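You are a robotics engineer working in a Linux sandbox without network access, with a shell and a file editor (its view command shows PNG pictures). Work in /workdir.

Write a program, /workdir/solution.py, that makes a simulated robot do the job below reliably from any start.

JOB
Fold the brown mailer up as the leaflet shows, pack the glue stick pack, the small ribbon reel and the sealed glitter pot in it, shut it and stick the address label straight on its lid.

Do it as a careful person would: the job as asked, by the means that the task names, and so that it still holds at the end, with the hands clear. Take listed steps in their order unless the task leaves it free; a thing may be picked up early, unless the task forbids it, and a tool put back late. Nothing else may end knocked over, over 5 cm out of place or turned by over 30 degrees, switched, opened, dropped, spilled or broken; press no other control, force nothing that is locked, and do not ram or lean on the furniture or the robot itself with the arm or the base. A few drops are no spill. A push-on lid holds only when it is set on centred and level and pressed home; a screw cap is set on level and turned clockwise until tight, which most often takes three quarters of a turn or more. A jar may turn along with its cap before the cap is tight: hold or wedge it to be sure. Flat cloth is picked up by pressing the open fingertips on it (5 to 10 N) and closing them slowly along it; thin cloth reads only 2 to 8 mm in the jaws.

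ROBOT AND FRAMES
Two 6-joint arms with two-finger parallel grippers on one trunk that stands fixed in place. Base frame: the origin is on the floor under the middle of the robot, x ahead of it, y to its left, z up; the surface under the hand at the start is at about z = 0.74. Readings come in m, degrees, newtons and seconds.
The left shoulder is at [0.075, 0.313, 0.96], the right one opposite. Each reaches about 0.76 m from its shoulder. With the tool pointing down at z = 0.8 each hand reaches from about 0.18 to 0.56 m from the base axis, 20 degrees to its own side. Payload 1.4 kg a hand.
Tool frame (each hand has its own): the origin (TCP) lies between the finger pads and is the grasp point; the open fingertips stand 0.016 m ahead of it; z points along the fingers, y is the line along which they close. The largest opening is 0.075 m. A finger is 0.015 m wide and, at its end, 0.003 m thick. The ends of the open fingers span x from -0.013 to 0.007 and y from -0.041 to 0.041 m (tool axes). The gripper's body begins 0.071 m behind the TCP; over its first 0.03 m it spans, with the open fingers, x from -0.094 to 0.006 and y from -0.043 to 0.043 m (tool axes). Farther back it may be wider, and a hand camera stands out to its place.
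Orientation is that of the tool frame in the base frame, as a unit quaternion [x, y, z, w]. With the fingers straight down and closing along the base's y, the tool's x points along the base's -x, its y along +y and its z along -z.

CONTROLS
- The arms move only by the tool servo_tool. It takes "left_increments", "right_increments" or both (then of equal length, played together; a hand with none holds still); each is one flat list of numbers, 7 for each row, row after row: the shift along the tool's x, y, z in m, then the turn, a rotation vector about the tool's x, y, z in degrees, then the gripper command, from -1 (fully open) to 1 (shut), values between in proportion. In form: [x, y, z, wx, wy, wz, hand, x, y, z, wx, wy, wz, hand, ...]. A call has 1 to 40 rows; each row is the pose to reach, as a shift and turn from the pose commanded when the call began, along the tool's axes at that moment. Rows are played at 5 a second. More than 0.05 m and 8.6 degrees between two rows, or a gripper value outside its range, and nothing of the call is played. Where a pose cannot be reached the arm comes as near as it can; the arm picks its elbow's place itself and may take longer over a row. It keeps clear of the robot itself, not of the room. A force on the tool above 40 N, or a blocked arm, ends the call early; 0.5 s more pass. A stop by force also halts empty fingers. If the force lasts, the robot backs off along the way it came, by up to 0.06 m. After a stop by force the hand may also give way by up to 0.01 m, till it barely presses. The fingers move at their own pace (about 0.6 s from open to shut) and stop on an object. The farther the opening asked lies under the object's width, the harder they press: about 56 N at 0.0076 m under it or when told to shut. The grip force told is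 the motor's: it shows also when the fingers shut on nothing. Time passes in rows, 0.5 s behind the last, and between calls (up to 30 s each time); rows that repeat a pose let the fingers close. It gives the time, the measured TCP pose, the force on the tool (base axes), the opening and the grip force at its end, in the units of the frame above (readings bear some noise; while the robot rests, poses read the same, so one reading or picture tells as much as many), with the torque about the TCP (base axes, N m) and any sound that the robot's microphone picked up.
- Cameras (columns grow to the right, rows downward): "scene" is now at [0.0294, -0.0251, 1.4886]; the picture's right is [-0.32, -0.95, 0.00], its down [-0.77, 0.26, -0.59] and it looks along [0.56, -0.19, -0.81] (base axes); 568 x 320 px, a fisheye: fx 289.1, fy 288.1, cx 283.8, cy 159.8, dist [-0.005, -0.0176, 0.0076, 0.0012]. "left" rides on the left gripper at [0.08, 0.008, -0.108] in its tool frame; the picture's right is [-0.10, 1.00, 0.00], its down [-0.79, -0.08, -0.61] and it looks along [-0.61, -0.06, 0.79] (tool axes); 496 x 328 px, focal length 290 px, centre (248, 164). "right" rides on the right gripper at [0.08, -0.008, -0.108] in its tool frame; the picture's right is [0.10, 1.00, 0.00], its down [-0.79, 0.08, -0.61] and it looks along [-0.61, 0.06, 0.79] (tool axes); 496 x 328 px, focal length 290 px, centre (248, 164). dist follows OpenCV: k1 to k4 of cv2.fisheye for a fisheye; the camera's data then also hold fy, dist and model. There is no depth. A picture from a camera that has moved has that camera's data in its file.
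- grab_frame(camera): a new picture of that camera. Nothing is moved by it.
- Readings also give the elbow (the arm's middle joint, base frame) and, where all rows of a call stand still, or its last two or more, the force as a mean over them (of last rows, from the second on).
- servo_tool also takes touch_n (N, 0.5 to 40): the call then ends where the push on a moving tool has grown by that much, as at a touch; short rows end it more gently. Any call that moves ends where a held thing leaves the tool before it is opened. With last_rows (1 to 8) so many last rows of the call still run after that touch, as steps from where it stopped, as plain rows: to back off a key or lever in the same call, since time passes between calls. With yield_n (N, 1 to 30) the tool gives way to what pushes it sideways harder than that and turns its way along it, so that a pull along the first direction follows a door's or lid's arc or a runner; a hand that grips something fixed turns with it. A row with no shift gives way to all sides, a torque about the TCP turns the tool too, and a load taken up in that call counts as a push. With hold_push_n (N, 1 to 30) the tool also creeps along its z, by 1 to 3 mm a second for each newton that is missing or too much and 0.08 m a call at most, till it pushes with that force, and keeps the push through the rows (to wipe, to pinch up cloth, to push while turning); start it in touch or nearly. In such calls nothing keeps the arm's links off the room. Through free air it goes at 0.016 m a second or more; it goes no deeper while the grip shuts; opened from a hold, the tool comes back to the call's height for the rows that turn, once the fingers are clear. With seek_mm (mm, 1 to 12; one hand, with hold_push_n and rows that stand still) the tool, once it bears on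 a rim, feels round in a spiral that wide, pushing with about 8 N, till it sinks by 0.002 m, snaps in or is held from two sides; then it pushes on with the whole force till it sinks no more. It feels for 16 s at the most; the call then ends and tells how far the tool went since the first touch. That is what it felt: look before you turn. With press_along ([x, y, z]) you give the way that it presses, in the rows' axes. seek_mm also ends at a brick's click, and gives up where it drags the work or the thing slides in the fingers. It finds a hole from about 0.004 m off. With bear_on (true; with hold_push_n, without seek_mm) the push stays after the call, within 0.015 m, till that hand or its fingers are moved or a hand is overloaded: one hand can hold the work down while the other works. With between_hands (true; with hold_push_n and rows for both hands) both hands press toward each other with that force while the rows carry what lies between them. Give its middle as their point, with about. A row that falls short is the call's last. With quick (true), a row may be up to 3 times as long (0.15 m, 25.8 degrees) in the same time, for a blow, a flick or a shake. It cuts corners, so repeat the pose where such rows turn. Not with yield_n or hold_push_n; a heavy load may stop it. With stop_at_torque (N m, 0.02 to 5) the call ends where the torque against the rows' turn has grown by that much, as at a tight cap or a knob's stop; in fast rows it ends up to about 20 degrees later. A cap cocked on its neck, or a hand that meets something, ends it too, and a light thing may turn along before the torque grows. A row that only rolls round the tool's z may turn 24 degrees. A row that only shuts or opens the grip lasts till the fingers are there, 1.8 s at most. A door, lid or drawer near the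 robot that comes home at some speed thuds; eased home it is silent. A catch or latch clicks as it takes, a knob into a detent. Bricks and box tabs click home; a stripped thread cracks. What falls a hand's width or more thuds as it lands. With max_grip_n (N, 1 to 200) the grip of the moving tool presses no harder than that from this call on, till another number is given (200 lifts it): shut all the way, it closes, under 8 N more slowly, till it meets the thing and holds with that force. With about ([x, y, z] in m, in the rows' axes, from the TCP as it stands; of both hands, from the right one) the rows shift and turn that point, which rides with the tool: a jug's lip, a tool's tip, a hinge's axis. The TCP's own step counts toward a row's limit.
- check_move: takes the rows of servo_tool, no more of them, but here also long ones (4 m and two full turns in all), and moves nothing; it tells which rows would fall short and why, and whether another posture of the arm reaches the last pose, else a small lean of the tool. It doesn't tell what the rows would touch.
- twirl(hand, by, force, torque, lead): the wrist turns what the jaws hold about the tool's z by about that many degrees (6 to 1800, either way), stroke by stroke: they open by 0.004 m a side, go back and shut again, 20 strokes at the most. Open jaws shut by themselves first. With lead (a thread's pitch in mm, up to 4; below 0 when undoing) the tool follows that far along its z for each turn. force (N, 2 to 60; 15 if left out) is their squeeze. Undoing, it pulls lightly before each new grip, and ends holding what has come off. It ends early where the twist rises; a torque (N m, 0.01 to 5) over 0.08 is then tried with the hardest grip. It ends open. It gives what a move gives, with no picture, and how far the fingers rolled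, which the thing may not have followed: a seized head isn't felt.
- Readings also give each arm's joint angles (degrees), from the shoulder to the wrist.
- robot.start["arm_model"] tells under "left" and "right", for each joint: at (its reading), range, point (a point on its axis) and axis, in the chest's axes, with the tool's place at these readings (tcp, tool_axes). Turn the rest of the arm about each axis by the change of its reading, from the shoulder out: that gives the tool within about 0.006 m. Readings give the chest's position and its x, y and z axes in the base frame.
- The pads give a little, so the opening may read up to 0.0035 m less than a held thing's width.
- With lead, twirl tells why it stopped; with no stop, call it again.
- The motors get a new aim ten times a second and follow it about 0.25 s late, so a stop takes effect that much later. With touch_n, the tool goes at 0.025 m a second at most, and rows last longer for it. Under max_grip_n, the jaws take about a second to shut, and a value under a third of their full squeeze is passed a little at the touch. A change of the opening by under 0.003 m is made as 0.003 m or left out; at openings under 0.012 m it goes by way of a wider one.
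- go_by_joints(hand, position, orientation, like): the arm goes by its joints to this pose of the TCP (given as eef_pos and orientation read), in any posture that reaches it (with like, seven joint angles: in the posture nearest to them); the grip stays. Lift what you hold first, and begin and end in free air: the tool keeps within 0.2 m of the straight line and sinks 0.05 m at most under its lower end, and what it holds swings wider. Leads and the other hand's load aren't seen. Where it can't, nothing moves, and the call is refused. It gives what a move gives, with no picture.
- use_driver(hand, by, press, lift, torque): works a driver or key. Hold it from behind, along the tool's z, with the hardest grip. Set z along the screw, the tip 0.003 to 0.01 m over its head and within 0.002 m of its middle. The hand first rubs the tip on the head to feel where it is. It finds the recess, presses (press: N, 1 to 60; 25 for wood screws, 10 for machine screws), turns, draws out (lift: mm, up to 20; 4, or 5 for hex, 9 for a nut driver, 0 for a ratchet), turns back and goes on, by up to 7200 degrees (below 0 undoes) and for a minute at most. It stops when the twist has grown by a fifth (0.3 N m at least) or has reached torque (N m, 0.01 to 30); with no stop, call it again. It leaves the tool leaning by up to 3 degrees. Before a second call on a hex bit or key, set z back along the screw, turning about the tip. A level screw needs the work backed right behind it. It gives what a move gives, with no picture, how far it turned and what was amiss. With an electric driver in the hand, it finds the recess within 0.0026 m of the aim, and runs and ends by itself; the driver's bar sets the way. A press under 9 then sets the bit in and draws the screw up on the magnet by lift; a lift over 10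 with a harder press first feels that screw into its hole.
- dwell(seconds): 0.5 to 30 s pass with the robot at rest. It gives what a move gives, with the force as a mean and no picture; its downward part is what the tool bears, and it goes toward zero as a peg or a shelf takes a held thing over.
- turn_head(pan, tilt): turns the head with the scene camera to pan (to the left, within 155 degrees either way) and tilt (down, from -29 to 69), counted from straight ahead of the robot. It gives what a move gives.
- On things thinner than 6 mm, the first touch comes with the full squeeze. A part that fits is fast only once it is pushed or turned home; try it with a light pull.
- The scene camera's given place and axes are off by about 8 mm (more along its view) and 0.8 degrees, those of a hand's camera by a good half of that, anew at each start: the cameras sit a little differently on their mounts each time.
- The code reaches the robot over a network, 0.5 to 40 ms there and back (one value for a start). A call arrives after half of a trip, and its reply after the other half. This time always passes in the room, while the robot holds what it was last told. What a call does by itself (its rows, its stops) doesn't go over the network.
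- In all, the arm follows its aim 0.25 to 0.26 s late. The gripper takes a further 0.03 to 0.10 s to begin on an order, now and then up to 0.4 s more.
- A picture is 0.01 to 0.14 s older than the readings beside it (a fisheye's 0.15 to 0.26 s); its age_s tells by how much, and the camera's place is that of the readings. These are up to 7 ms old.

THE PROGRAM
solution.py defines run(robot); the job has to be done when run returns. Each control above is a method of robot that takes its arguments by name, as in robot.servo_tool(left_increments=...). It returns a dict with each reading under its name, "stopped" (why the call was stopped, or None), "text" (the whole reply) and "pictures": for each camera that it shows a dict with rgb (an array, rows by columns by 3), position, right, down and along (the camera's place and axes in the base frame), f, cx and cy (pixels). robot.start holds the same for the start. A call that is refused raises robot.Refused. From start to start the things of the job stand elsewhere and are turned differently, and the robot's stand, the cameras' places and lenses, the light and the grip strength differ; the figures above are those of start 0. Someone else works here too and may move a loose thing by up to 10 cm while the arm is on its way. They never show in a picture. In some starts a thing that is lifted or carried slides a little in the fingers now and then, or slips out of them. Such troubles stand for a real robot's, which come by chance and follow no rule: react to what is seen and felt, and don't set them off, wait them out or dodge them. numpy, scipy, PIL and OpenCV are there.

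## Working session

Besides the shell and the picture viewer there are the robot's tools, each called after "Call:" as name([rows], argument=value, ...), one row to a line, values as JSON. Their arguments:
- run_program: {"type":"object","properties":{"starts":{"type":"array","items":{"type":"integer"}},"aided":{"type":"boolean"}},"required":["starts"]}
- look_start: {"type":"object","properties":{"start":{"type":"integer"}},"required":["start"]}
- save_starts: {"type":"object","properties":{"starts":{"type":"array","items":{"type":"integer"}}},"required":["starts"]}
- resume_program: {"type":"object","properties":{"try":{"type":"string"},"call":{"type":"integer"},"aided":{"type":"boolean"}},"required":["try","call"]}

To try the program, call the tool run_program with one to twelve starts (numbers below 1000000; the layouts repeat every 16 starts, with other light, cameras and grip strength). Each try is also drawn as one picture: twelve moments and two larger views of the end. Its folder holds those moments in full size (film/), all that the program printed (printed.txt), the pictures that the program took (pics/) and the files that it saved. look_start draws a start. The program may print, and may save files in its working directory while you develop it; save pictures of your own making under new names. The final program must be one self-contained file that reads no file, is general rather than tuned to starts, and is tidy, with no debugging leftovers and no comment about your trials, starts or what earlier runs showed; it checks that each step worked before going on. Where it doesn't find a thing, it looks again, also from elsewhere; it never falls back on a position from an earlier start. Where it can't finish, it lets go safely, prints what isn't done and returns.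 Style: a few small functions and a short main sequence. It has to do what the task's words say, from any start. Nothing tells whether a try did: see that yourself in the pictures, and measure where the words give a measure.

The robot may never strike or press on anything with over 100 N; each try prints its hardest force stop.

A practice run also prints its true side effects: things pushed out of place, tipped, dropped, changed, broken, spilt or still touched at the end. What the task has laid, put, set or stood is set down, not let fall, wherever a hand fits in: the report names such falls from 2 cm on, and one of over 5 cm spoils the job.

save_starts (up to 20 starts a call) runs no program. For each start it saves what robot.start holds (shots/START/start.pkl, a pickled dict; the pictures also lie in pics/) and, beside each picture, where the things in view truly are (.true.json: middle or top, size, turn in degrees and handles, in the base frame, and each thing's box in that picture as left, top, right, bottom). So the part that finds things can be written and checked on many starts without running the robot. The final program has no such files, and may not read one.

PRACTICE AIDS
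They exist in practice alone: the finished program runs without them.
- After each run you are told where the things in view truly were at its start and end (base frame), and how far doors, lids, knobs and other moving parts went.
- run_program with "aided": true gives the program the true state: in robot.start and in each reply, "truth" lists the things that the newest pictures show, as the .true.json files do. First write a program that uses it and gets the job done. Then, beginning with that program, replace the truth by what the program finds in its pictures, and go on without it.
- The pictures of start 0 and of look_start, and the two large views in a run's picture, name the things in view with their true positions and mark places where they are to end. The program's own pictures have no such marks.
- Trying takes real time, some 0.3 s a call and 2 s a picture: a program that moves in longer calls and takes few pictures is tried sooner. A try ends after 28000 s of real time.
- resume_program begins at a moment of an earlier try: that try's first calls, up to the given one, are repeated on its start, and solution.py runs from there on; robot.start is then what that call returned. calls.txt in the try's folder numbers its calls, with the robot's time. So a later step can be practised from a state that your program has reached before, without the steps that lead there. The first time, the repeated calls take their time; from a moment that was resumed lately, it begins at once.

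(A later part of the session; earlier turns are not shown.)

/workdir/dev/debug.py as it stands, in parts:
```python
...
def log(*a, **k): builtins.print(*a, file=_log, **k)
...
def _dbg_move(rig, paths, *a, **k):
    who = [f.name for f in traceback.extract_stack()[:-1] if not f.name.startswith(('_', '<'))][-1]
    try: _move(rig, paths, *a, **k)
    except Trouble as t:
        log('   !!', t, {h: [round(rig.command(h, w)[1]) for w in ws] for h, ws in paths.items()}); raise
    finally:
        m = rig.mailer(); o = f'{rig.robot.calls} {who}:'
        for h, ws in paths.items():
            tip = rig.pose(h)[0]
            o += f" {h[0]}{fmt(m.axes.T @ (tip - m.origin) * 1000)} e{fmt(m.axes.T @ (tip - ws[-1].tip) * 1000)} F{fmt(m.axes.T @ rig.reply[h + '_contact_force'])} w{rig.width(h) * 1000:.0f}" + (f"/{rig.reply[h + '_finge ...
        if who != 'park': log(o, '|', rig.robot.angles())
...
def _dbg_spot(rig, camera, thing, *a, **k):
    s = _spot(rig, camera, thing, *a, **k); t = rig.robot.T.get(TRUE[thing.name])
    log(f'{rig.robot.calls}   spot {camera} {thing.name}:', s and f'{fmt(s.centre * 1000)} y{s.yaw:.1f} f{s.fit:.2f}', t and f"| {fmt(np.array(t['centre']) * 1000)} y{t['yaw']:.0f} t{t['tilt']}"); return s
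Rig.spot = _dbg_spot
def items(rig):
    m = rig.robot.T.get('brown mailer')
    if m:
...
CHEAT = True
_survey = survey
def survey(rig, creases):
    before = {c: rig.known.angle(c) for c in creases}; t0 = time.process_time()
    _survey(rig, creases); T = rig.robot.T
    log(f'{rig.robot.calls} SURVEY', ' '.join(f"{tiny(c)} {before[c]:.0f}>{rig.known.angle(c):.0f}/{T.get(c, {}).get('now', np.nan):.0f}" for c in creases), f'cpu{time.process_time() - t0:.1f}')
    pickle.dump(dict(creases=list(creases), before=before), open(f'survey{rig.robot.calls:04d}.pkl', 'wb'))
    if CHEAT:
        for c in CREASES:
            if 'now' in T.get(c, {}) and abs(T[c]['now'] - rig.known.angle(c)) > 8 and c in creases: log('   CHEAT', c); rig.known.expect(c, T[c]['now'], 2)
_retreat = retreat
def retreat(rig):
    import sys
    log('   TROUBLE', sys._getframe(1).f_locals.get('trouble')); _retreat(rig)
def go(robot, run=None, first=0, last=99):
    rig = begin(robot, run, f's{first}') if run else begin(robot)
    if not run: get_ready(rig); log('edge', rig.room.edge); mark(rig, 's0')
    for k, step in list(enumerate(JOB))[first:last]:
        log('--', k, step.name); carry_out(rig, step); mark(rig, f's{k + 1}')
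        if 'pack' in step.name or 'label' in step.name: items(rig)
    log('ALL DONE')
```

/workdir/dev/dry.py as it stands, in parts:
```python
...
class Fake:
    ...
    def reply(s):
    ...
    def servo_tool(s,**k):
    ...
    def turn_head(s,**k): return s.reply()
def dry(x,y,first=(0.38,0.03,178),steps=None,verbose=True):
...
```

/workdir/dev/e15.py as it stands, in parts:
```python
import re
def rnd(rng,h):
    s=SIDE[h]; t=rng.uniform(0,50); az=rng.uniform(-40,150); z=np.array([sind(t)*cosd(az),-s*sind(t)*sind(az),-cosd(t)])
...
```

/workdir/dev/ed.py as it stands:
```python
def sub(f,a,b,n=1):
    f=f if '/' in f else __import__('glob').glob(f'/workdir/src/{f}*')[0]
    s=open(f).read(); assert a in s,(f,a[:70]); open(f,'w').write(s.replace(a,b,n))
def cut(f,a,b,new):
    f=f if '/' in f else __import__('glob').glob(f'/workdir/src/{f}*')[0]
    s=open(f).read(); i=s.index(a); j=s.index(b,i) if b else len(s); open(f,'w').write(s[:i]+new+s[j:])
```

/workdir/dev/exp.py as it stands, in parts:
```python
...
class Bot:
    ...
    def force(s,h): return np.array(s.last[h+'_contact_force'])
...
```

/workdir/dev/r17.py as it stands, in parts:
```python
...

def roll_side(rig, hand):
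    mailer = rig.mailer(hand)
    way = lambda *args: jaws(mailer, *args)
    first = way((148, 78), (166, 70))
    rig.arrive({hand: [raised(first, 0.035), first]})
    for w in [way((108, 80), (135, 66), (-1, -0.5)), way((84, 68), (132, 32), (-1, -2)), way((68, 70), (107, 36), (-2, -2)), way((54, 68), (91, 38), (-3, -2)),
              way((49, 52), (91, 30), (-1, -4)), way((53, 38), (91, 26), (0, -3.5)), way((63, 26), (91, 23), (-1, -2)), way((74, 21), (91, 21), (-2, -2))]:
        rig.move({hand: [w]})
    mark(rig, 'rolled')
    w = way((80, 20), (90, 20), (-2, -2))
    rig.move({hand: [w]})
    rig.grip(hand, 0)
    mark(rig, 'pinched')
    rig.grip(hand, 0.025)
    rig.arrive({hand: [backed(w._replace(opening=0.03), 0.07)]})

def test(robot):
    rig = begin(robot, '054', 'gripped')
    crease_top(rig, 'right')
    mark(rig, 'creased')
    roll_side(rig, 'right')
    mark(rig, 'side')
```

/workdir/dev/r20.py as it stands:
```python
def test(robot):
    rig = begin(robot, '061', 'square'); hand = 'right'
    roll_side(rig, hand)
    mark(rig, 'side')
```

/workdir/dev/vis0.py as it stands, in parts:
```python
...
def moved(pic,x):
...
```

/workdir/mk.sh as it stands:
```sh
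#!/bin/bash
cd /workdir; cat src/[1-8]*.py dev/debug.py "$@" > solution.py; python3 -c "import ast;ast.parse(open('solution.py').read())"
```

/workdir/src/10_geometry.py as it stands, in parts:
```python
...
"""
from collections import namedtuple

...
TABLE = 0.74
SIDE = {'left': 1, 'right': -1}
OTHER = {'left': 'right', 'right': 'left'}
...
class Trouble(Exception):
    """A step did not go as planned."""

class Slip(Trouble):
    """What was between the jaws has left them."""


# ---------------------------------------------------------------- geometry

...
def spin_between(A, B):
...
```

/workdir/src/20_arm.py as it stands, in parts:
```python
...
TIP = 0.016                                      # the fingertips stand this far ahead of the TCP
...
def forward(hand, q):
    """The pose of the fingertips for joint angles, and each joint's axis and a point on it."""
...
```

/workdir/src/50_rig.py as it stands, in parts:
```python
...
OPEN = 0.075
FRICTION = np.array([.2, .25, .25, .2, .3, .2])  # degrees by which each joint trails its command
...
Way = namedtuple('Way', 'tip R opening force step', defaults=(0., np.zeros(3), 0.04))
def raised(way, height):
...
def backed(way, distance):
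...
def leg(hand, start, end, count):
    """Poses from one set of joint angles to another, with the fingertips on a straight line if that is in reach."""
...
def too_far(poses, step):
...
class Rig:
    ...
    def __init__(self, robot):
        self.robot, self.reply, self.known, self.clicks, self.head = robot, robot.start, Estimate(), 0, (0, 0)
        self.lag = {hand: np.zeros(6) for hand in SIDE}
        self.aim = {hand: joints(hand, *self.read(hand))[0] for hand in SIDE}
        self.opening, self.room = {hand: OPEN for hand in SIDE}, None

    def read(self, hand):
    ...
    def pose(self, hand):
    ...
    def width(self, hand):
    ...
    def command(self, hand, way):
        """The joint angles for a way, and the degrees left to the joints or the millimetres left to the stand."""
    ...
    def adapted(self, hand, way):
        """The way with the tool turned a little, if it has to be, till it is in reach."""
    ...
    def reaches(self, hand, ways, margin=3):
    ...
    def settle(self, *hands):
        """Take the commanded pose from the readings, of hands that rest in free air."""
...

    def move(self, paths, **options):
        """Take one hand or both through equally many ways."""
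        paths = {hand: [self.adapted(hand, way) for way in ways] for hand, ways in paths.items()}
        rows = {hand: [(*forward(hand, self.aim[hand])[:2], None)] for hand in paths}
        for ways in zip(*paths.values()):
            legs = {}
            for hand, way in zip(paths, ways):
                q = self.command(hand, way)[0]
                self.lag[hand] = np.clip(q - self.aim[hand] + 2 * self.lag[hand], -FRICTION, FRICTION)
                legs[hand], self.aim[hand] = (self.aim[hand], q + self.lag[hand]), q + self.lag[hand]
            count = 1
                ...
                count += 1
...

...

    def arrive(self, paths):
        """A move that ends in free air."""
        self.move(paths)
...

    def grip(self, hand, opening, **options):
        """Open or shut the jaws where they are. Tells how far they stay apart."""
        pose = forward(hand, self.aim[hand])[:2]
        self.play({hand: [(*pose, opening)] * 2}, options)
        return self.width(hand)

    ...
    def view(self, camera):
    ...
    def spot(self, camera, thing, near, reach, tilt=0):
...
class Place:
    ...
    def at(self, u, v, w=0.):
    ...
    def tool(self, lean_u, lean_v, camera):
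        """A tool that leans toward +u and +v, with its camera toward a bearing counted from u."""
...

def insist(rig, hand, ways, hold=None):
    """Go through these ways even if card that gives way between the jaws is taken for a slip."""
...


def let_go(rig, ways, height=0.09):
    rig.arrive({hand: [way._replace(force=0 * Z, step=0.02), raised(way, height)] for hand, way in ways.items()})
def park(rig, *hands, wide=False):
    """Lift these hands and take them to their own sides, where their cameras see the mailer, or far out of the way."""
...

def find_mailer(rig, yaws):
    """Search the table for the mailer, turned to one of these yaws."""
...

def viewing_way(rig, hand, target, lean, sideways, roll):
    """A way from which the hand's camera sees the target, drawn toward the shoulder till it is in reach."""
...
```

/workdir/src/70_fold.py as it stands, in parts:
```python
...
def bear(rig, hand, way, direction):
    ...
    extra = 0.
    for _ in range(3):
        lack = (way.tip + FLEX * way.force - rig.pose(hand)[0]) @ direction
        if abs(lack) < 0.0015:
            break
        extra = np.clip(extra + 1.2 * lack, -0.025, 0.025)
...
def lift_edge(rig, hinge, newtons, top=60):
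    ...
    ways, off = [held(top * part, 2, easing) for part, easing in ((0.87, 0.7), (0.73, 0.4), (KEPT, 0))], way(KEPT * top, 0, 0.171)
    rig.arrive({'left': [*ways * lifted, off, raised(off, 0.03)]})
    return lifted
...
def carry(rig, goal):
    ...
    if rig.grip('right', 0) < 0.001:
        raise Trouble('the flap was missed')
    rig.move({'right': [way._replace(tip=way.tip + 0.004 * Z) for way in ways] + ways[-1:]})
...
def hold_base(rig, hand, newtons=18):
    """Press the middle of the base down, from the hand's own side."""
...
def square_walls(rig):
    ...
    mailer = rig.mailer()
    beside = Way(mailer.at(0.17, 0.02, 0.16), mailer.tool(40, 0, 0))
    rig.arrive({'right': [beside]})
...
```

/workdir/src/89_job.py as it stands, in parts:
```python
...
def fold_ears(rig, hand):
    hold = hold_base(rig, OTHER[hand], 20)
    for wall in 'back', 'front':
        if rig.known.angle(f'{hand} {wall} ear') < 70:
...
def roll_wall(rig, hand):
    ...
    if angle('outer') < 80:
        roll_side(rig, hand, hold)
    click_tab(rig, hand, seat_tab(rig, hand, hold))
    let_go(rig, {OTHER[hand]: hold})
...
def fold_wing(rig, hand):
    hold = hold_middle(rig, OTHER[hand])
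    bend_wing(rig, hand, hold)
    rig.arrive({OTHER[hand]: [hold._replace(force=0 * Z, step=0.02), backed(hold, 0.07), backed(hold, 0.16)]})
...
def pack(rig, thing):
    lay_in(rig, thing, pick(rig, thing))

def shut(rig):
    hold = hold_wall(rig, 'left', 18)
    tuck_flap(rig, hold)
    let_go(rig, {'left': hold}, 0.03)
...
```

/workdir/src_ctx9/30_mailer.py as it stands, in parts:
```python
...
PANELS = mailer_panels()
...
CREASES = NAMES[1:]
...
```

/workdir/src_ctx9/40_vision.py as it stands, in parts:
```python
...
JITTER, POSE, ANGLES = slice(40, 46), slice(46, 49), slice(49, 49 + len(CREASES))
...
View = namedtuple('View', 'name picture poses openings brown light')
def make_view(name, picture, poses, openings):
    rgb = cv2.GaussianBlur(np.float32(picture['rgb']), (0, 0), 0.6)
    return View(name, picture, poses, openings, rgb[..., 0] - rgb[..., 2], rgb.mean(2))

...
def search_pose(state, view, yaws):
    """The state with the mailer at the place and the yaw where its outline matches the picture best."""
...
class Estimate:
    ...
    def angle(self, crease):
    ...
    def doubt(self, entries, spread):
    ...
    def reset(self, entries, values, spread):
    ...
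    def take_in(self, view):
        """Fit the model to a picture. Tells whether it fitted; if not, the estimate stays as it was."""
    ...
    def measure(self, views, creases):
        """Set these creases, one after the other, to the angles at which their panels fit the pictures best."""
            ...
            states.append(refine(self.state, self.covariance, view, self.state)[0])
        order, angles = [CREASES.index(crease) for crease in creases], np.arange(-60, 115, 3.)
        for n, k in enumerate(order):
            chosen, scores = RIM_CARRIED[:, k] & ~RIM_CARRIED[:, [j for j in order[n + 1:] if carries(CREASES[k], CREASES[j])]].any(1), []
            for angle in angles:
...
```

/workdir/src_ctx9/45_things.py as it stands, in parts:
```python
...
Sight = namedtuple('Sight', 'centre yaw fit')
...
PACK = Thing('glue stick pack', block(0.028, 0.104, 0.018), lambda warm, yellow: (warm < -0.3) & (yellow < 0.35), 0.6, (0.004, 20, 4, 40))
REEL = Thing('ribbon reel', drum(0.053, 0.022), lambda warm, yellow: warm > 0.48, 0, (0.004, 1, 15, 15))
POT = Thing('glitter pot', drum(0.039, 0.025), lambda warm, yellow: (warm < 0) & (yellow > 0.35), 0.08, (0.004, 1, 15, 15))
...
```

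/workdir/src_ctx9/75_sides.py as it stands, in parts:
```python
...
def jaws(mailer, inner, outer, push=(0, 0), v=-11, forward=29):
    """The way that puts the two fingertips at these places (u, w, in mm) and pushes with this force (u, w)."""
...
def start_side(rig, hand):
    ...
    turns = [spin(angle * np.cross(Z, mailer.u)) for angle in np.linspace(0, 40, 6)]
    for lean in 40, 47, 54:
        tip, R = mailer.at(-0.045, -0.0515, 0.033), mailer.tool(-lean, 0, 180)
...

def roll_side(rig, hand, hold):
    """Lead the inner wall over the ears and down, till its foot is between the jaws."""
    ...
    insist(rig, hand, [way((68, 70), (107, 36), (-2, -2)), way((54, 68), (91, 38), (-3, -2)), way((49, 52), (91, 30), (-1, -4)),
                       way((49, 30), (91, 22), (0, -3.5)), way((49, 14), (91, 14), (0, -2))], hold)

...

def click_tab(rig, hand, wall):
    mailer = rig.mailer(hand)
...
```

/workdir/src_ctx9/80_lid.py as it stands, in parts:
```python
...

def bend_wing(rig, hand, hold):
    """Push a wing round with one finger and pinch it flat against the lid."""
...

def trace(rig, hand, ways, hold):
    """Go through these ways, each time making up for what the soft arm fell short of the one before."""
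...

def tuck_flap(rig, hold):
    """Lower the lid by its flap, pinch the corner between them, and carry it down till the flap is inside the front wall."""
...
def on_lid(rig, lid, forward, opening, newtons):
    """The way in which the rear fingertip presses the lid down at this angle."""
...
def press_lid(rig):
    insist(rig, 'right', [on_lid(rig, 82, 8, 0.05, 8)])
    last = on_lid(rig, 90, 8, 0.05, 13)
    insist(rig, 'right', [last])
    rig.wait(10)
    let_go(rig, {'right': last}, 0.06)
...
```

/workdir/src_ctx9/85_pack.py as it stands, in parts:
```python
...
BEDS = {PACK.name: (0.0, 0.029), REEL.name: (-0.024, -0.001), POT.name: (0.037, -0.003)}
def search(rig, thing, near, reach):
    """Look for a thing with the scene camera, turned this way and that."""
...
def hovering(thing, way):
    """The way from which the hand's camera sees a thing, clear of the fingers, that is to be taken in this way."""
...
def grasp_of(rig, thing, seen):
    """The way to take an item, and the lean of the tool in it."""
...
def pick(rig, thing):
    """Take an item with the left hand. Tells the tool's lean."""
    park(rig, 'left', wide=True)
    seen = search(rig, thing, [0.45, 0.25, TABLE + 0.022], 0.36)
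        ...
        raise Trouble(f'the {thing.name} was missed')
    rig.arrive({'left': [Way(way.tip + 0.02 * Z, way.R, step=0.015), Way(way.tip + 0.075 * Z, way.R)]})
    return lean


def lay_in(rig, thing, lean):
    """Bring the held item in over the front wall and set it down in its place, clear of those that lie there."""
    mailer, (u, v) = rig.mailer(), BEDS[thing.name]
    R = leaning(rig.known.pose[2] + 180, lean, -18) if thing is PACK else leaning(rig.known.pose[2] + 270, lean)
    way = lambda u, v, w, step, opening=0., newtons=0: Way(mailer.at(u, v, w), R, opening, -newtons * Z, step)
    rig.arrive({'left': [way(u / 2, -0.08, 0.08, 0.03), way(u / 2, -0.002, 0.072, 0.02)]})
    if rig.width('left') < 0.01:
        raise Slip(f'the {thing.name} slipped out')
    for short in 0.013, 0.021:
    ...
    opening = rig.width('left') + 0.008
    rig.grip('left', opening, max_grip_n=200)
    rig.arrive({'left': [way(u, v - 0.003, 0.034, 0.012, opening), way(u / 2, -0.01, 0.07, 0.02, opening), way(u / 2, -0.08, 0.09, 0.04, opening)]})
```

```bash
cd /workdir; rm -rf src_ctx10; cp -r src src_ctx10; python3 - <<'E'
exec(open('/workdir/dev/ed.py').read())
sub('10','from collections import namedtuple','import re\nfrom collections import namedtuple')
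cut('10','class Slip(Trouble):','# ---------------------------------------------------------------- geometry','')
sub('40','''    return View(name, picture, poses, openings, rgb[..., 0] - rgb[..., 2], rgb.mean(2))''',
'''    red, blue, light = rgb[..., 0], rgb[..., 2], rgb.mean(2)
    cast = min(1.3, np.percentile((red / (blue + 1))[light >= min(60, np.median(light))], 30))
    return View(name, picture, poses, openings, red - cast * blue, light)''')
sub('40','''        order, angles = [CREASES.index(crease) for crease in creases], np.arange(-60, 115, 3.)
        for n, k in enumerate(order):
''','''        order = [CREASES.index(crease) for crease in creases]
        for n, k in enumerate(order):
            angles = np.arange(-3 if PANELS[CREASES[k]].parent == 'base' else -60, 115, 3.)
''')
sub('50','''self.opening, self.room = {hand: OPEN for hand in SIDE}, None''','''self.opening, self.pressing, self.load, self.room = {hand: OPEN for hand in SIDE}, {}, {}, None''')
cut('50','    def move(self, paths, **options):','    def arrive(self, paths):','''    def plan(self, paths):
        """The rows that take the hands through these ways, and the row at which each way ends."""
        rows, ends = {hand: [(*forward(hand, self.aim[hand])[:2], None)] for hand in paths}, []
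        for ways in zip(*paths.values()):
            legs = {}
            for hand, way in zip(paths, ways):
                q = self.command(hand, way)[0]
                self.lag[hand] = np.clip(q - self.aim[hand] + 2 * self.lag[hand], -FRICTION, FRICTION)
                legs[hand], self.aim[hand] = (self.aim[hand], q + self.lag[hand]), q + self.lag[hand]
            count = 1
            while any(too_far(leg(hand, *legs[hand], count), way.step) for hand, way in zip(paths, ways)):
                count += 1
            for hand, way in zip(paths, ways):
                rows[hand] += [(*pose, way.opening) for pose in leg(hand, *legs[hand], count)[1:]]
            ends.append(count + sum(ends[-1:]))
        return rows, ends

    def move(self, paths, tries=4):
        """Take one hand or both through equally many ways, and go on after a harmless stop."""
        if not tries:
            raise Trouble('a move was stopped again and again')
        paths = {hand: [self.adapted(hand, way) for way in ways] for hand, ways in paths.items()}
        rows, ends = self.plan(paths)
        for hand, ways in paths.items():
            self.pressing[hand] = ways[-1] if ways[-1].force[2] < -5 else None
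        for first in range(0, ends[-1], 40):
            row = self.play({hand: rows[hand][first:first + 41] for hand in paths})
            if row:
                return self.move({hand: ways[np.searchsorted(ends[:-1], first + row):] for hand, ways in paths.items()}, tries - 1)

    def play(self, rows, **options):
        """Tells the row of a harmless stop: card that gave way between the jaws, or a jolt on the hand that holds still."""
        increments, before = {}, dict(self.opening)
        for hand, ((tip0, R0, _), *rest) in rows.items():
            increments[f'{hand}_increments'] = [
                float(value) for tip, R, opening in rest for value in
                (*(R0.T @ (tip - TIP * R[:, 2] - tip0) + TIP * Z), *spin_between(R0, R), 1 - 2 * opening / OPEN)]
        try:
            self.reply = self.robot.servo_tool(**increments, **options)
        except self.robot.Refused as refusal:
            self.settle(*rows)
            raise Trouble(f'a move was refused: {refusal}')
        self.clicks += 'click' in self.reply['text']
        self.opening.update({hand: poses[-1][2] for hand, poses in rows.items()})
        why = self.reply['stopped'] or 'out of reach' * ('out of reach' in self.reply['text'])
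        if not why:
            return None
        self.lag = {hand: np.zeros(6) for hand in SIDE}
        self.settle(*SIDE)
        stop = re.search(r'row (\\d+) \\((left|right) hand', why)
        if not stop or stop[2] in rows and not ('left the tool' in why and before[stop[2]] + self.width(stop[2]) > 0.001):
            raise Trouble(f'a move ended early: {why}')
        for hand in SIDE.keys() - rows.keys():
            if self.pressing.get(hand):
                self.move({hand: [self.pressing[hand]]})
        return int(stop[1])

''')
sub('50','''        pose = forward(hand, self.aim[hand])[:2]
        self.play({hand: [(*pose, opening)] * 2}, options)
        return self.width(hand)''','''        for _ in range(3):
            if not self.play({hand: [(*forward(hand, self.aim[hand])[:2], opening)] * 2}, **options):
                break
        return self.width(hand)''')
cut('50','def insist(','def let_go(','''def step_through(rig, hand, ways):
    """Go through these ways one by one, so that the fingers keep up."""
    for way in ways:
        rig.move({hand: [way]})


''')
cut('50','def retreat(','def find_mailer(','''def retreat(rig, *hands):
    """Let go of any card, and draw the hands back along their fingers; one that holds the mailer down goes last."""
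    for hand in sorted(hands, key=lambda hand: bool(rig.pressing.get(hand))):
        if rig.width(hand) > 0.001 and hand not in rig.load:
            rig.grip(hand, min(OPEN, max(rig.width(hand), 0.01) + 0.02), max_grip_n=200)
        here = Way(*rig.pose(hand), rig.opening[hand], step=0.02)
        if here.tip[2] < 0.94:
            away = [way for way in (backed(here, 0.08), raised(here, 0.06), backed(here, 0.03)) if rig.reaches(hand, [way], 1)]
            rig.arrive({hand: [here] + away[:1]})


''')
cut('50','def survey(','def viewing_way(','''def survey(rig, creases):
    """Measure these creases and the mailer's pose with all three cameras; search for it if it has been moved."""
    park(rig, *SIDE)
    rig.turn_head(0, 62)
    views, known = [rig.view(camera) for camera in ('scene', *SIDE)], rig.known
    state, covariance = known.state.copy(), known.covariance.copy()
    for span in 0, 20, 90:
        if span:
            known.reset(POSE, search_pose(state, views[0], state[POSE][2] + np.arange(-span, span + 1, 5))[POSE], (0.005, 0.005, 2))
        known.doubt(POSE, (0.006, 0.006, 3))
        known.measure(views, creases)
        if sum(known.take_in(view) for view in views) > 1:
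            return
        known.state, known.covariance = state.copy(), covariance.copy()
    park(rig, *SIDE, wide=True)
    find_mailer(rig, range(0, 360, 5))


''')
# sides
cut('75','    for lean in 40, 47, 54:','    beside =','''    for lean in 40, 47:
        tip, R = mailer.at(-0.045, -0.0515, 0.033), mailer.tool(-lean, 0, 180)
        ways = [Way(hinge.point + turn @ (tip - hinge.point), turn @ R, step=0.015) for turn in turns]
        if rig.reaches(lifter, ways):
            break
''')
cut('75','def roll_side(','def click_tab(','''def roll_side(rig, hand):
    """Lead the inner wall over the ears and down, till its foot is between the jaws."""
    mailer = rig.mailer(hand)
    way = lambda *args: jaws(mailer, *args)
    first = way((186, 48), (195, 44))
    rig.arrive({hand: [raised(first, 0.065), first]})
    rig.move({hand: [way((160, 57), (170, 52)), way((135, 74), (153, 66)), way((108, 80), (135, 66), (-1, -0.5)), way((84, 68), (132, 32), (-1, -2))]})
    for step in (way((68, 70), (107, 36), (-2, -2)), way((54, 68), (91, 38), (-3, -2)), way((49, 52), (91, 30), (-1, -4)),
                 way((49, 30), (91, 22), (0, -3.5)), way((49, 14), (91, 14), (0, -2))):
        rig.move({hand: [step]})
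        if (rig.pose(hand)[0] - step.tip) @ mailer.u > 0.02:
            raise Trouble('the side wall jammed')


def seat_tab(rig, hand):
    """Pinch the inner wall's foot to the outer wall, then draw it down so that its tab enters the slot. Tells where the wall stands."""
    mailer, clicks = rig.mailer(hand), rig.clicks
    way = lambda *args: jaws(mailer, *args)
    for push in (6, -7), (7, -9), (5, -11):
        shut, drawn = way((81, 15), (91, 15))._replace(opening=0.), way((81, 13), (97, 13), push)
        step_through(rig, hand, [way((60, 14), (91, 14)), shut])
        wall = (rig.pose(hand)[0] - mailer.origin) @ mailer.u - 0.001
        step_through(rig, hand, [drawn._replace(opening=0.), drawn, way((77, 11), (93, 11))])
        if rig.clicks > clicks:
            break
    last = way((72, 11), (98, 11))
    rig.grip(hand, last.opening)
    rig.arrive({hand: [backed(last, 0.075)]})
    return wall


''')
import re,glob
f=glob.glob('/workdir/src/80*')[0]; s=open(f).read()
s=s.replace('insist(','step_through(').replace('], hold)','])').replace('def bend_wing(rig, hand, hold)','def bend_wing(rig, hand)').replace('def trace(rig, hand, ways, hold)','def trace(rig, hand, ways)').replace('def tuck_flap(rig, hold)','def tuck_flap(rig)')
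s=s.replace("step_through(rig, hand, [way._replace(tip=way.tip + extra)])","rig.move({hand: [way._replace(tip=way.tip + extra)]})")
s=s.replace("""    step_through(rig, 'right', [on_lid(rig, 82, 8, 0.05, 8)])
    last = on_lid(rig, 90, 8, 0.05, 13)
    step_through(rig, 'right', [last])
""","""    last = on_lid(rig, 90, 8, 0.05, 13)
    step_through(rig, 'right', [on_lid(rig, 82, 8, 0.05, 8), last])
""")
open(f,'w').write(s)
sub('89','roll_side(rig, hand, hold)','roll_side(rig, hand)'); sub('89','seat_tab(rig, hand, hold)','seat_tab(rig, hand)'); sub('89','bend_wing(rig, hand, hold)','bend_wing(rig, hand)'); sub('89','tuck_flap(rig, hold)','tuck_flap(rig)')
sub('89',"    hold = hold_base(rig, OTHER[hand], 20)\n    if angle('top')","    hold = hold_base(rig, OTHER[hand], 17)\n    if angle('top')")
sub('89','                retreat(rig)\n','                retreat(rig, *SIDE)\n')
sub('89','''    lay_in(rig, thing, pick(rig, thing))''','''    if 'left' not in rig.load or rig.width('left') < 0.01:
        pick(rig, thing)
    lay_in(rig, thing)''')
sub('85','''    """Take an item with the left hand. Tells the tool's lean."""
''','''    """Take an item with the left hand."""
    rig.load.clear()
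''')
sub('85','''    rig.arrive({'left': [Way(way.tip + 0.02 * Z, way.R, step=0.015), Way(way.tip + 0.075 * Z, way.R)]})
    return lean''','''    rig.load['left'] = lean
    rig.arrive({'left': [Way(way.tip + 0.02 * Z, way.R, step=0.015), Way(way.tip + 0.075 * Z, way.R)]})''')
sub('85','def lay_in(rig, thing, lean):','def lay_in(rig, thing):')
sub('85','mailer, (u, v) = rig.mailer(), BEDS[thing.name]','mailer, (u, v), lean = rig.mailer(), BEDS[thing.name], rig.load[\'left\']')
sub('85',"way(u / 2, -0.08, 0.08, 0.03), way(u / 2, -0.002, 0.072, 0.02)","way(u / 2, -0.08, 0.085, 0.03), way(u / 2, -0.002, 0.082, 0.02)")
sub('85',"raise Slip(","raise Trouble(")
sub('85',"    rig.grip('left', opening, max_grip_n=200)\n","    rig.grip('left', opening, max_grip_n=200)\n    rig.load.clear()\n")
# debug
D='/workdir/dev/debug.py'
cut(D,'def retreat(rig):','def go(','''def retreat(rig, *hands):
    import sys
    log('   TROUBLE', sys._getframe(1).f_locals.get('trouble', 'inner')); _retreat(rig, *hands)
''')
sub(D,"if not f.name.startswith(('_', '<'))][-1]","if not f.name.startswith(('_', '<')) and f.name not in ('step_through', 'move', 'arrive')][-1]")
sub(D,"""y{t['yaw']:.0f} t{t['tilt']}"); return s""","""y{t['yaw']:.0f} t{t['tilt']}")
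    if CHEAT and t and camera != 'scene' and thing in (REEL, POT) and (not s or np.linalg.norm((s.centre - t['centre'])[:2]) > 0.015):
        log('   CHEAT spot'); m = rig.robot.T['brown mailer']; s = Sight(np.array(t['centre']) + np.r_[rig.known.pose[:2] - m['centre'][:2], 0], 0., 1.)
    return s""")
E
grep -n "Slip\|insist" src/*.py dev/debug.py dev/dry*.py; grep -n "def move\|def grip\|def play\|def pose" dev/dry.py dev/dry2.py; cat dev/dry.py | head -60
```

```text
dev/dry.py:25:        who=[f.name for f in traceback.extract_stack()[:-1] if f.name not in ('arrive','move','insist','come_down','press','let_go','bend','trace','bear')][-1]
dev/dry.py:24:    def move(paths,**o):
"""Kinematic dry run of the job: reach, and clearance of free-air paths."""
exec(open('/workdir/dev/kit.py').read())
import traceback
class Fake:
    class Refused(Exception): pass
    def __init__(s):
        s.P={'left':(np.array([.3,.55,.957]),DOWN.copy()),'right':(np.array([.27,-.07,1.]),DOWN.copy())}; s.w={h:OPEN for h in SIDE}; s.start=s.reply(); s.trace=[]; s.t=0; s.calls=0
    def reply(s):
        r={'stopped':None,'text':'click'}
        for h,(p,R) in s.P.items(): r[h+'_eef_pos']=p; r[h+'_orientation']=Rotation.from_matrix(R).as_quat(); r[h+'_grip_width']=max(s.w[h],0.002)
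        return r
    def servo_tool(s,**k):
        for h in SIDE:
            if h+'_increments' in k:
                rows=np.reshape(k[h+'_increments'],(-1,7)); p,R=s.P[h]; s.P[h]=p+R@rows[-1,:3],R@spin(rows[-1,3:6]); s.w[h]=(1-rows[-1,6])/2*OPEN
        s.t+=len(rows)/5+.5; s.calls+=1
        return s.reply()
    def dwell(s,seconds): s.t+=seconds; return s.reply()
    def turn_head(s,**k): return s.reply()
def dry(x,y,first=(0.38,0.03,178),steps=None,verbose=True):
    rig=Rig(Fake()); rig.known.state[POSE]=first; true={h:Way(*rig.read(h),OPEN) for h in SIDE}; rec=[]
    rig.room=type('R',(),dict(edge=0.2,place_for=lambda s,o,w,n:np.array([*first[:2],first[2]]) if w[2]==180 else np.array([x,y,-90.])))()
    rig.look=lambda c:True; rig.pose=lambda h:(true[h].tip+FLEX*true[h].force,true[h].R)
    def move(paths,**o):
        who=[f.name for f in traceback.extract_stack()[:-1] if f.name not in ('arrive','move','insist','come_down','press','let_go','bend','trace','bear')][-1]
        ang=dict(zip(CREASES,rig.known.state[ANGLES]))
        for ways in zip(*paths.values()):
            before=dict(true); true.update(zip(paths,ways)); rec.append((cur[0],who,list(paths),before,dict(true),ang,rig.known.pose))
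        try: Rig.move(rig,paths,**o)
        except Trouble as t: print('  !!',cur[0],who,t,{h:[round(rig.command(h,w)[1]) for w in ws] for h,ws in paths.items()})
    rig.move=move; globals()['survey']=lambda rig,c:park(rig,*SIDE); globals()['locate']=lambda rig:rig.mailer()
    cur=['init']; park(rig,*SIDE,wide=True); park(rig,*SIDE)
    def fake_pick(rig,thing): true['left']=Way(np.array([.45,.3,.83]),leaning(180,22)); rig.aim['left']=rig.command('left',true['left'])[0]; rig.width=lambda h:0.03; return 22
    globals()['pick']=fake_pick; globals()['peel_label']=lambda rig:35
    rig.spot=lambda cam,th,near,*a:Sight(np.array(near),-90,1)
    for st in JOB:
        cur[0]=st.name; st.action(rig,*st.arguments); park(rig,*SIDE)
    return rig,rec
if __name__=='__main__':
    x,y=map(float,sys.argv[1:3]); rig,rec=dry(x,y); print('time',rig.robot.t,'calls',rig.robot.calls)
    last={h:None for h in SIDE}; env={'left':[], 'right':[]}
    for step,who,hands,a,b,ang,pose in rec:
        rig.known.state[POSE]=pose
        for h in hands:
            ts=np.linspace(0,1,9); ws=[Way(a[h].tip+(b[h].tip-a[h].tip)*t,a[h].R@spin(spin_between(a[h].R,b[h].R)*t),b[h].opening) for t in ts]
            if abs(wrap(pose[2]+90))<1 and 'pack' not in step:
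                for w in ws[::4]:
                    S=solids(h,w)[0]; q=(S[:,:3]-rig.mailer().origin)@rig.mailer().axes
                    for side,top,sg in ('right',0.078,1),('left',0.04,-1):
                        r=np.sqrt(np.maximum(0,S[:,3]**2-np.maximum(0,q[:,2]-top)**2)); ok=q[:,2]-S[:,3]<top
                        if ok.any(): k=np.argmax(np.where(ok,sg*q[:,0]+r,-1)); env[side].append((round(1000*(sg*q[k,0]+r[k])),round(1000*q[k,1]),who))
            if max(a[h].tip[2],b[h].tip[2])>0.985 and np.linalg.norm(a[h].tip-b[h].tip)>0.01:
                gs=[gaps(rig,{h:w,OTHER[h]:b[OTHER[h]] if OTHER[h] not in hands else Way(a[OTHER[h]].tip+(b[OTHER[h]].tip-a[OTHER[h]].tip)*t,b[OTHER[h]].R)},ang) for w,t in zip(ws,ts)]
                gs=[{k:v for k,v in g.items() if not k.startswith(OTHER[h][0]+':')} for g in gs]
                if score(gs)<15: print(step,'|',who,h,worst(gs,3))
    for side in env:
        best={}
        for u,v,who in env[side]: best[who]=max(best.get(who,(0,0)),(u,v))
        print(side,sorted(best.items(),key=lambda t:-t[1][0])[:5])
```

```bash
cd /workdir; python3 - <<'E'
exec(open('/workdir/dev/ed.py').read())
sub('50',"self.opening, self.pressing, self.load, self.room = {hand: OPEN for hand in SIDE}, {}, {}, None","self.last = {hand: Way(*self.read(hand), OPEN) for hand in SIDE}\n        self.opening, self.load, self.room = {hand: OPEN for hand in SIDE}, {}, None")
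sub('50',"""        for hand, ways in paths.items():
            self.pressing[hand] = ways[-1] if ways[-1].force[2] < -5 else None
""","""        self.last.update({hand: ways[-1] for hand, ways in paths.items()})
""")
sub('50',"""            if self.pressing.get(hand):
                self.move({hand: [self.pressing[hand]]})""","""            if self.last[hand].force[2] < -5:
                self.move({hand: [self.last[hand]]})""")
sub('50',"key=lambda hand: bool(rig.pressing.get(hand))","key=lambda hand: -rig.last[hand].force[2]")
sub('dev/dry.py',"rig.width=lambda h:0.03; return 22","rig.width=lambda h:0.03; rig.load['left']=22")
sub('dev/dry.py',"'insist',","'step_through',")
E
cat > dev/full.py <<'E'
TRIES = 3
def peek(rig):
    for thing in PACK, REEL, POT:
        try:
            park(rig, 'left', wide=True); seen = search(rig, thing, [0.45, 0.25, TABLE + 0.022], 0.36)
            rig.arrive({'left': [hovering(thing, grasp_of(rig, thing, seen)[0])]}); rig.spot('left', thing, seen.centre, 0.17)
        except Trouble as t: log('peek', thing.name, t)
    park(rig, 'left')
_ready = get_ready
def get_ready(rig): _ready(rig); peek(rig)
def test(robot): go(robot)
E
timeout 500 python3 dev/dry2.py 0 3 6 9 11 2>&1 | cut -c1-200 | tail -40
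```

```text
0 [0.38 0.03] [ 0.41 -0.04]
Traceback (most recent call last):
  File "/workdir/dev/dry2.py", line 39, in <module>
    room,state=room_of(s); g1,g2=first_place(room),second_place(room); print(s,g1[:2],g2[:2]); report(*dry(*g2[:2],g1),room,s%16)
                                                                                                       ~~~^^^^^^^^^^^^
  File "<string>", line 37, in dry
  File "<string>", line 31, in start_walls
  File "<string>", line 78, in start_back_wall
  File "<string>", line 65, in lift_edge
TypeError: can't multiply sequence by non-int of type 'numpy.bool'
```

```bash
cd /workdir; python3 - <<'E'
exec(open('/workdir/dev/ed.py').read())
sub('70',"[*ways * lifted, off, raised(off, 0.03)]","(ways if lifted else []) + [off, raised(off, 0.03)]")
E
timeout 560 python3 dev/dry2.py 0 3 6 9 11 2>&1 | cut -c1-230 | tail -40
```

```text
0 [0.38 0.03] [ 0.41 -0.04]
  adapt  | arm  | hit Rbend_ear:rF=1
3 [0.38 0.02] [ 0.41 -0.05]
  adapt  | arm  | hit Rbend_ear:rF=-2
6 [0.38 0.05] [0.41 0.02]
  adapt  | arm  | hit 
9 [0.38 0.03] [0.41 0.01]
  adapt  | arm  | hit Rbend_ear:rF=-2
11 [0.37 0.05] [0.41 0.01]
  adapt  | arm  | hit bend_front_wall:rF=-14 Rbend_ear:rF=-18 Rraise_side:rF=-7 Rcrease_top:rF=-10 Rroll_side:rF=3
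```

```bash
cd /workdir; ./mk.sh dev/full.py
```

```text
(no output)
```

Call:
run_program(starts=[0,1,2,3,4,5,6,7,8,9,10,11], aided=true)

```text
start 0: the program ran to its end; ended at 75 s after 40 calls; force stops 0; side effects: none; picture: runs/094_start0/film.png
truly, at the start (base frame, m): brown mailer middle [0.37, -0.067, 0.741], turned -91.0 degrees; glue stick pack middle [0.353, 0.374, 0.761], turned 141.0 degrees; brown mailer inside top [0.374, -0.067, 0.743], turned -91.0 degrees; small ribbon reel middle [0.579, 0.309, 0.76], turned 126.0 degrees; sealed glitter pot middle [0.491, 0.235, 0.765], turned 174.0 degrees; brown mailer front wall middle [0.292, -0.066, 0.741], turned to 0.0 degrees (shut 90.0, open 0.0); brown mailer left front ear middle [0.295, 0.041, 0.741], turned to -0.0 degrees (shut 90.0, open 0.0); brown mailer right front ear middle [0.293, -0.173, 0.741], turned to -0.0 degrees (shut 90.0, open 0.0); brown mailer left outer wall middle [0.371, 0.048, 0.741], turned to -0.0 degrees (shut 90.0, open 0.0); brown mailer right outer wall middle [0.369, -0.182, 0.741], turned to -0.0 degrees (shut 90.0, open 0.0); brown mailer left wall top middle [0.372, 0.078, 0.741], turned to -0.0 degrees (shut 90.0, open 0.0); brown mailer right wall top middle [0.369, -0.212, 0.741], turned to -0.0 degrees (shut 90.0, open 0.0); brown mailer back wall middle [0.448, -0.068, 0.741], turned to -0.0 degrees (shut 90.0, open 0.0); brown mailer left inner wall middle [0.372, 0.107, 0.741], turned to -0.0 degrees (shut 90.0, open 0.0); brown mailer right inner wall middle [0.368, -0.241, 0.741], turned to -0.0 degrees (shut 90.0, open 0.0); brown mailer left back ear middle [0.448, 0.04, 0.741], turned to 0.0 degrees (shut 90.0, open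 0.0)
truly, at the end (base frame, m): brown mailer middle [0.37, -0.067, 0.741], turned -91.0 degrees; glue stick pack middle [0.353, 0.374, 0.761], turned 141.0 degrees; brown mailer inside top [0.374, -0.067, 0.743], turned -91.0 degrees; small ribbon reel middle [0.579, 0.309, 0.76], turned 126.0 degrees; sealed glitter pot middle [0.491, 0.235, 0.765], turned 174.0 degrees; address label middle [0.452, -0.401, 0.815], turned -60.0 degrees; brown mailer left inner wall middle [0.372, 0.107, 0.741], turned to -0.0 degrees (shut 90.0, open 0.0); brown mailer right inner wall middle [0.368, -0.241, 0.741], turned to -0.0 degrees (shut 90.0, open 0.0); brown mailer left front ear middle [0.295, 0.041, 0.741], turned to -0.0 degrees (shut 90.0, open 0.0); brown mailer right front ear middle [0.293, -0.173, 0.741], turned to -0.0 degrees (shut 90.0, open 0.0); brown mailer left wall top middle [0.372, 0.078, 0.741], turned to -0.0 degrees (shut 90.0, open 0.0); brown mailer right wall top middle [0.369, -0.212, 0.741], turned to -0.0 degrees (shut 90.0, open 0.0); brown mailer left outer wall middle [0.371, 0.048, 0.741], turned to -0.0 degrees (shut 90.0, open 0.0); brown mailer right outer wall middle [0.369, -0.182, 0.741], turned to -0.0 degrees (shut 90.0, open 0.0); label feeder middle [0.491, -0.378, 0.777], turned -60.0 degrees; order parts board middle [0.44, 0.296, 0.746], turned -90.0 degrees
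truly, parts that move: brown mailer front wall turns from 90 (shut) to 0 (open) degrees: 0 at the start, 0 to 0 on the way, 0 at the end; brown mailer left front ear turns from 90 (shut) to 0 (open) degrees: -0 at the start, -0 to -0 on the way, -0 at the end; brown mailer right front ear turns from 90 (shut) to 0 (open) degrees: -0 at the start, -0 to -0 on the way, -0 at the end; brown mailer left outer wall turns from 90 (shut) to 0 (open) degrees: -0 at the start, -0 to -0 on the way, -0 at the end; brown mailer right outer wall turns from 90 (shut) to 0 (open) degrees: -0 at the start, -0 to -0 on the way, -0 at the end; brown mailer left wall top turns from 90 (shut) to 0 (open) degrees: -0 at the start, -0 to -0 on the way, -0 at the end; brown mailer right wall top turns from 90 (shut) to 0 (open) degrees: -0 at the start, -0 to -0 on the way, -0 at the end; brown mailer back wall turns from 90 (shut) to 0 (open) degrees: -0 at the start, -0 to -0 on the way, -0 at the end

start 1: the program ran to its end; ended at 77 s after 40 calls; force stops 0; side effects: none; picture: runs/094_start1/film.png
truly, at the start (base frame, m): brown mailer middle [0.471, -0.197, 0.741], turned -123.0 degrees; glue stick pack middle [0.633, 0.179, 0.761], turned -46.0 degrees; brown mailer inside top [0.474, -0.199, 0.743], turned -123.0 degrees; small ribbon reel middle [0.413, 0.123, 0.76], turned -8.0 degrees; sealed glitter pot middle [0.549, 0.278, 0.765], turned -108.0 degrees; address label middle [0.565, -0.491, 0.815], turned -65.0 degrees; brown mailer right inner wall middle [0.375, -0.342, 0.741], turned to -0.0 degrees (shut 90.0, open 0.0); brown mailer right wall top middle [0.391, -0.318, 0.741], turned to -0.0 degrees (shut 90.0, open 0.0); brown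 mailer right outer wall middle [0.408, -0.293, 0.741], turned to -0.0 degrees (shut 90.0, open 0.0); brown mailer right front ear middle [0.348, -0.244, 0.741], turned to -0.0 degrees (shut 90.0, open 0.0); brown mailer right back ear middle [0.476, -0.328, 0.741], turned to 0.0 degrees (shut 90.0, open 0.0); brown mailer right lid wing middle [0.548, -0.362, 0.741], turned to 0.0 degrees (shut 90.0, open 0.0); order parts board middle [0.532, 0.213, 0.746], turned -91.0 degrees; label feeder middle [0.606, -0.472, 0.777], turned -65.0 degrees; brown mailer front wall middle [0.405, -0.154, 0.741], turned to 0.0 degrees (shut 90.0, open 0.0)
truly, at the end (base frame, m): brown mailer middle [0.471, -0.197, 0.741], turned -123.0 degrees; glue stick pack middle [0.633, 0.179, 0.761], turned -46.0 degrees; brown mailer inside top [0.474, -0.199, 0.743], turned -123.0 degrees; small ribbon reel middle [0.413, 0.123, 0.76], turned -8.0 degrees; sealed glitter pot middle [0.549, 0.278, 0.765], turned -108.0 degrees; address label middle [0.565, -0.491, 0.815], turned -65.0 degrees; brown mailer right inner wall middle [0.375, -0.342, 0.741], turned to -0.0 degrees (shut 90.0, open 0.0); brown mailer right front ear middle [0.348, -0.244, 0.741], turned to -0.0 degrees (shut 90.0, open 0.0); brown mailer right wall top middle [0.391, -0.318, 0.741], turned to -0.0 degrees (shut 90.0, open 0.0); brown mailer right outer wall middle [0.408, -0.293, 0.741], turned to -0.0 degrees (shut 90.0, open 0.0); brown mailer right back ear middle [0.476, -0.328, 0.741], turned to 0.0 degrees (shut 90.0, open 0.0); brown mailer front wall middle [0.405, -0.154, 0.741], turned to 0.0 degrees (shut 90.0, open 0.0); order parts board middle [0.532, 0.213, 0.746], turned -91.0 degrees; brown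 mailer right lid wing middle [0.548, -0.362, 0.741], turned to 0.0 degrees (shut 90.0, open 0.0); brown mailer back wall middle [0.536, -0.239, 0.741], turned to -0.0 degrees (shut 90.0, open 0.0); brown mailer left front ear middle [0.465, -0.065, 0.741], turned to -0.0 degrees (shut 90.0, open 0.0)
truly, parts that move: brown mailer right inner wall turns from 90 (shut) to 0 (open) degrees: -0 at the start, -0 to -0 on the way, -0 at the end; brown mailer right wall top turns from 90 (shut) to 0 (open) degrees: -0 at the start, -0 to -0 on the way, -0 at the end; brown mailer right outer wall turns from 90 (shut) to 0 (open) degrees: -0 at the start, -0 to -0 on the way, -0 at the end; brown mailer right front ear turns from 90 (shut) to 0 (open) degrees: -0 at the start, -0 to -0 on the way, -0 at the end; brown mailer right back ear turns from 90 (shut) to 0 (open) degrees: 0 at the start, 0 to 0 on the way, 0 at the end; brown mailer right lid wing turns from 90 (shut) to 0 (open) degrees: 0 at the start, 0 to 0 on the way, 0 at the end; brown mailer front wall turns from 90 (shut) to 0 (open) degrees: 0 at the start, 0 to 0 on the way, 0 at the end; brown mailer left front ear turns from 90 (shut) to 0 (open) degrees: -0 at the start, -0 to -0 on the way, -0 at the end

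start 2: the program ran to its end; ended at 77 s after 40 calls; force stops 0; side effects: none; picture: runs/094_start2/film.png
truly, at the start (base frame, m): brown mailer middle [0.447, -0.11, 0.741], turned 163.0 degrees; glue stick pack middle [0.453, 0.117, 0.761], turned 0.0 degrees; brown mailer inside top [0.446, -0.114, 0.743], turned 163.0 degrees; small ribbon reel middle [0.348, 0.133, 0.764], turned 65.0 degrees; sealed glitter pot middle [0.504, 0.278, 0.76], turned 90.0 degrees; address label middle [0.395, -0.485, 0.815], turned -103.0 degrees; brown mailer right front ear middle [0.366, -0.006, 0.741], turned to -0.0 degrees (shut 90.0, open 0.0); brown mailer right lid wing middle [0.311, -0.231, 0.741], turned to 0.0 degrees (shut 90.0, open 0.0); brown mailer right back ear middle [0.322, -0.153, 0.741], turned to 0.0 degrees (shut 90.0, open 0.0); order parts board middle [0.436, 0.193, 0.746], turned -96.0 degrees; brown mailer lid middle [0.403, -0.258, 0.741], turned to -0.0 degrees (shut 90.0, open 0.0); brown mailer back wall middle [0.425, -0.185, 0.741], turned to -0.0 degrees (shut 90.0, open 0.0); brown mailer right inner wall middle [0.28, -0.061, 0.741], turned to -0.0 degrees (shut 90.0, open 0.0); brown mailer right outer wall middle [0.337, -0.077, 0.741], turned to -0.0 degrees (shut 90.0, open 0.0); brown mailer right wall top middle [0.308, -0.069, 0.741], turned to -0.0 degrees (shut 90.0, open 0.0); brown mailer tuck flap middle [0.382, -0.328, 0.741], turned to -0.0 degrees (shut 90.0, open 0.0)
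truly, at the end (base frame, m): brown mailer middle [0.447, -0.11, 0.741], turned 163.0 degrees; glue stick pack middle [0.453, 0.117, 0.761], turned 0.0 degrees; brown mailer inside top [0.446, -0.114, 0.743], turned 163.0 degrees; small ribbon reel middle [0.348, 0.133, 0.764], turned 65.0 degrees; sealed glitter pot middle [0.504, 0.278, 0.76], turned 90.0 degrees; address label middle [0.395, -0.485, 0.815], turned -103.0 degrees; brown mailer right lid wing middle [0.311, -0.231, 0.741], turned to 0.0 degrees (shut 90.0, open 0.0); brown mailer tuck flap middle [0.382, -0.328, 0.741], turned to -0.0 degrees (shut 90.0, open 0.0); brown mailer lid middle [0.403, -0.258, 0.741], turned to -0.0 degrees (shut 90.0, open 0.0); brown mailer right front ear middle [0.366, -0.006, 0.741], turned to -0.0 degrees (shut 90.0, open 0.0); order parts board middle [0.436, 0.193, 0.746], turned -96.0 degrees; brown mailer right inner wall middle [0.28, -0.061, 0.741], turned to -0.0 degrees (shut 90.0, open 0.0); brown mailer right back ear middle [0.322, -0.153, 0.741], turned to 0.0 degrees (shut 90.0, open 0.0); label feeder middle [0.439, -0.495, 0.777], turned -103.0 degrees; brown mailer right wall top middle [0.308, -0.069, 0.741], turned to -0.0 degrees (shut 90.0, open 0.0); brown mailer right outer wall middle [0.337, -0.077, 0.741], turned to -0.0 degrees (shut 90.0, open 0.0)
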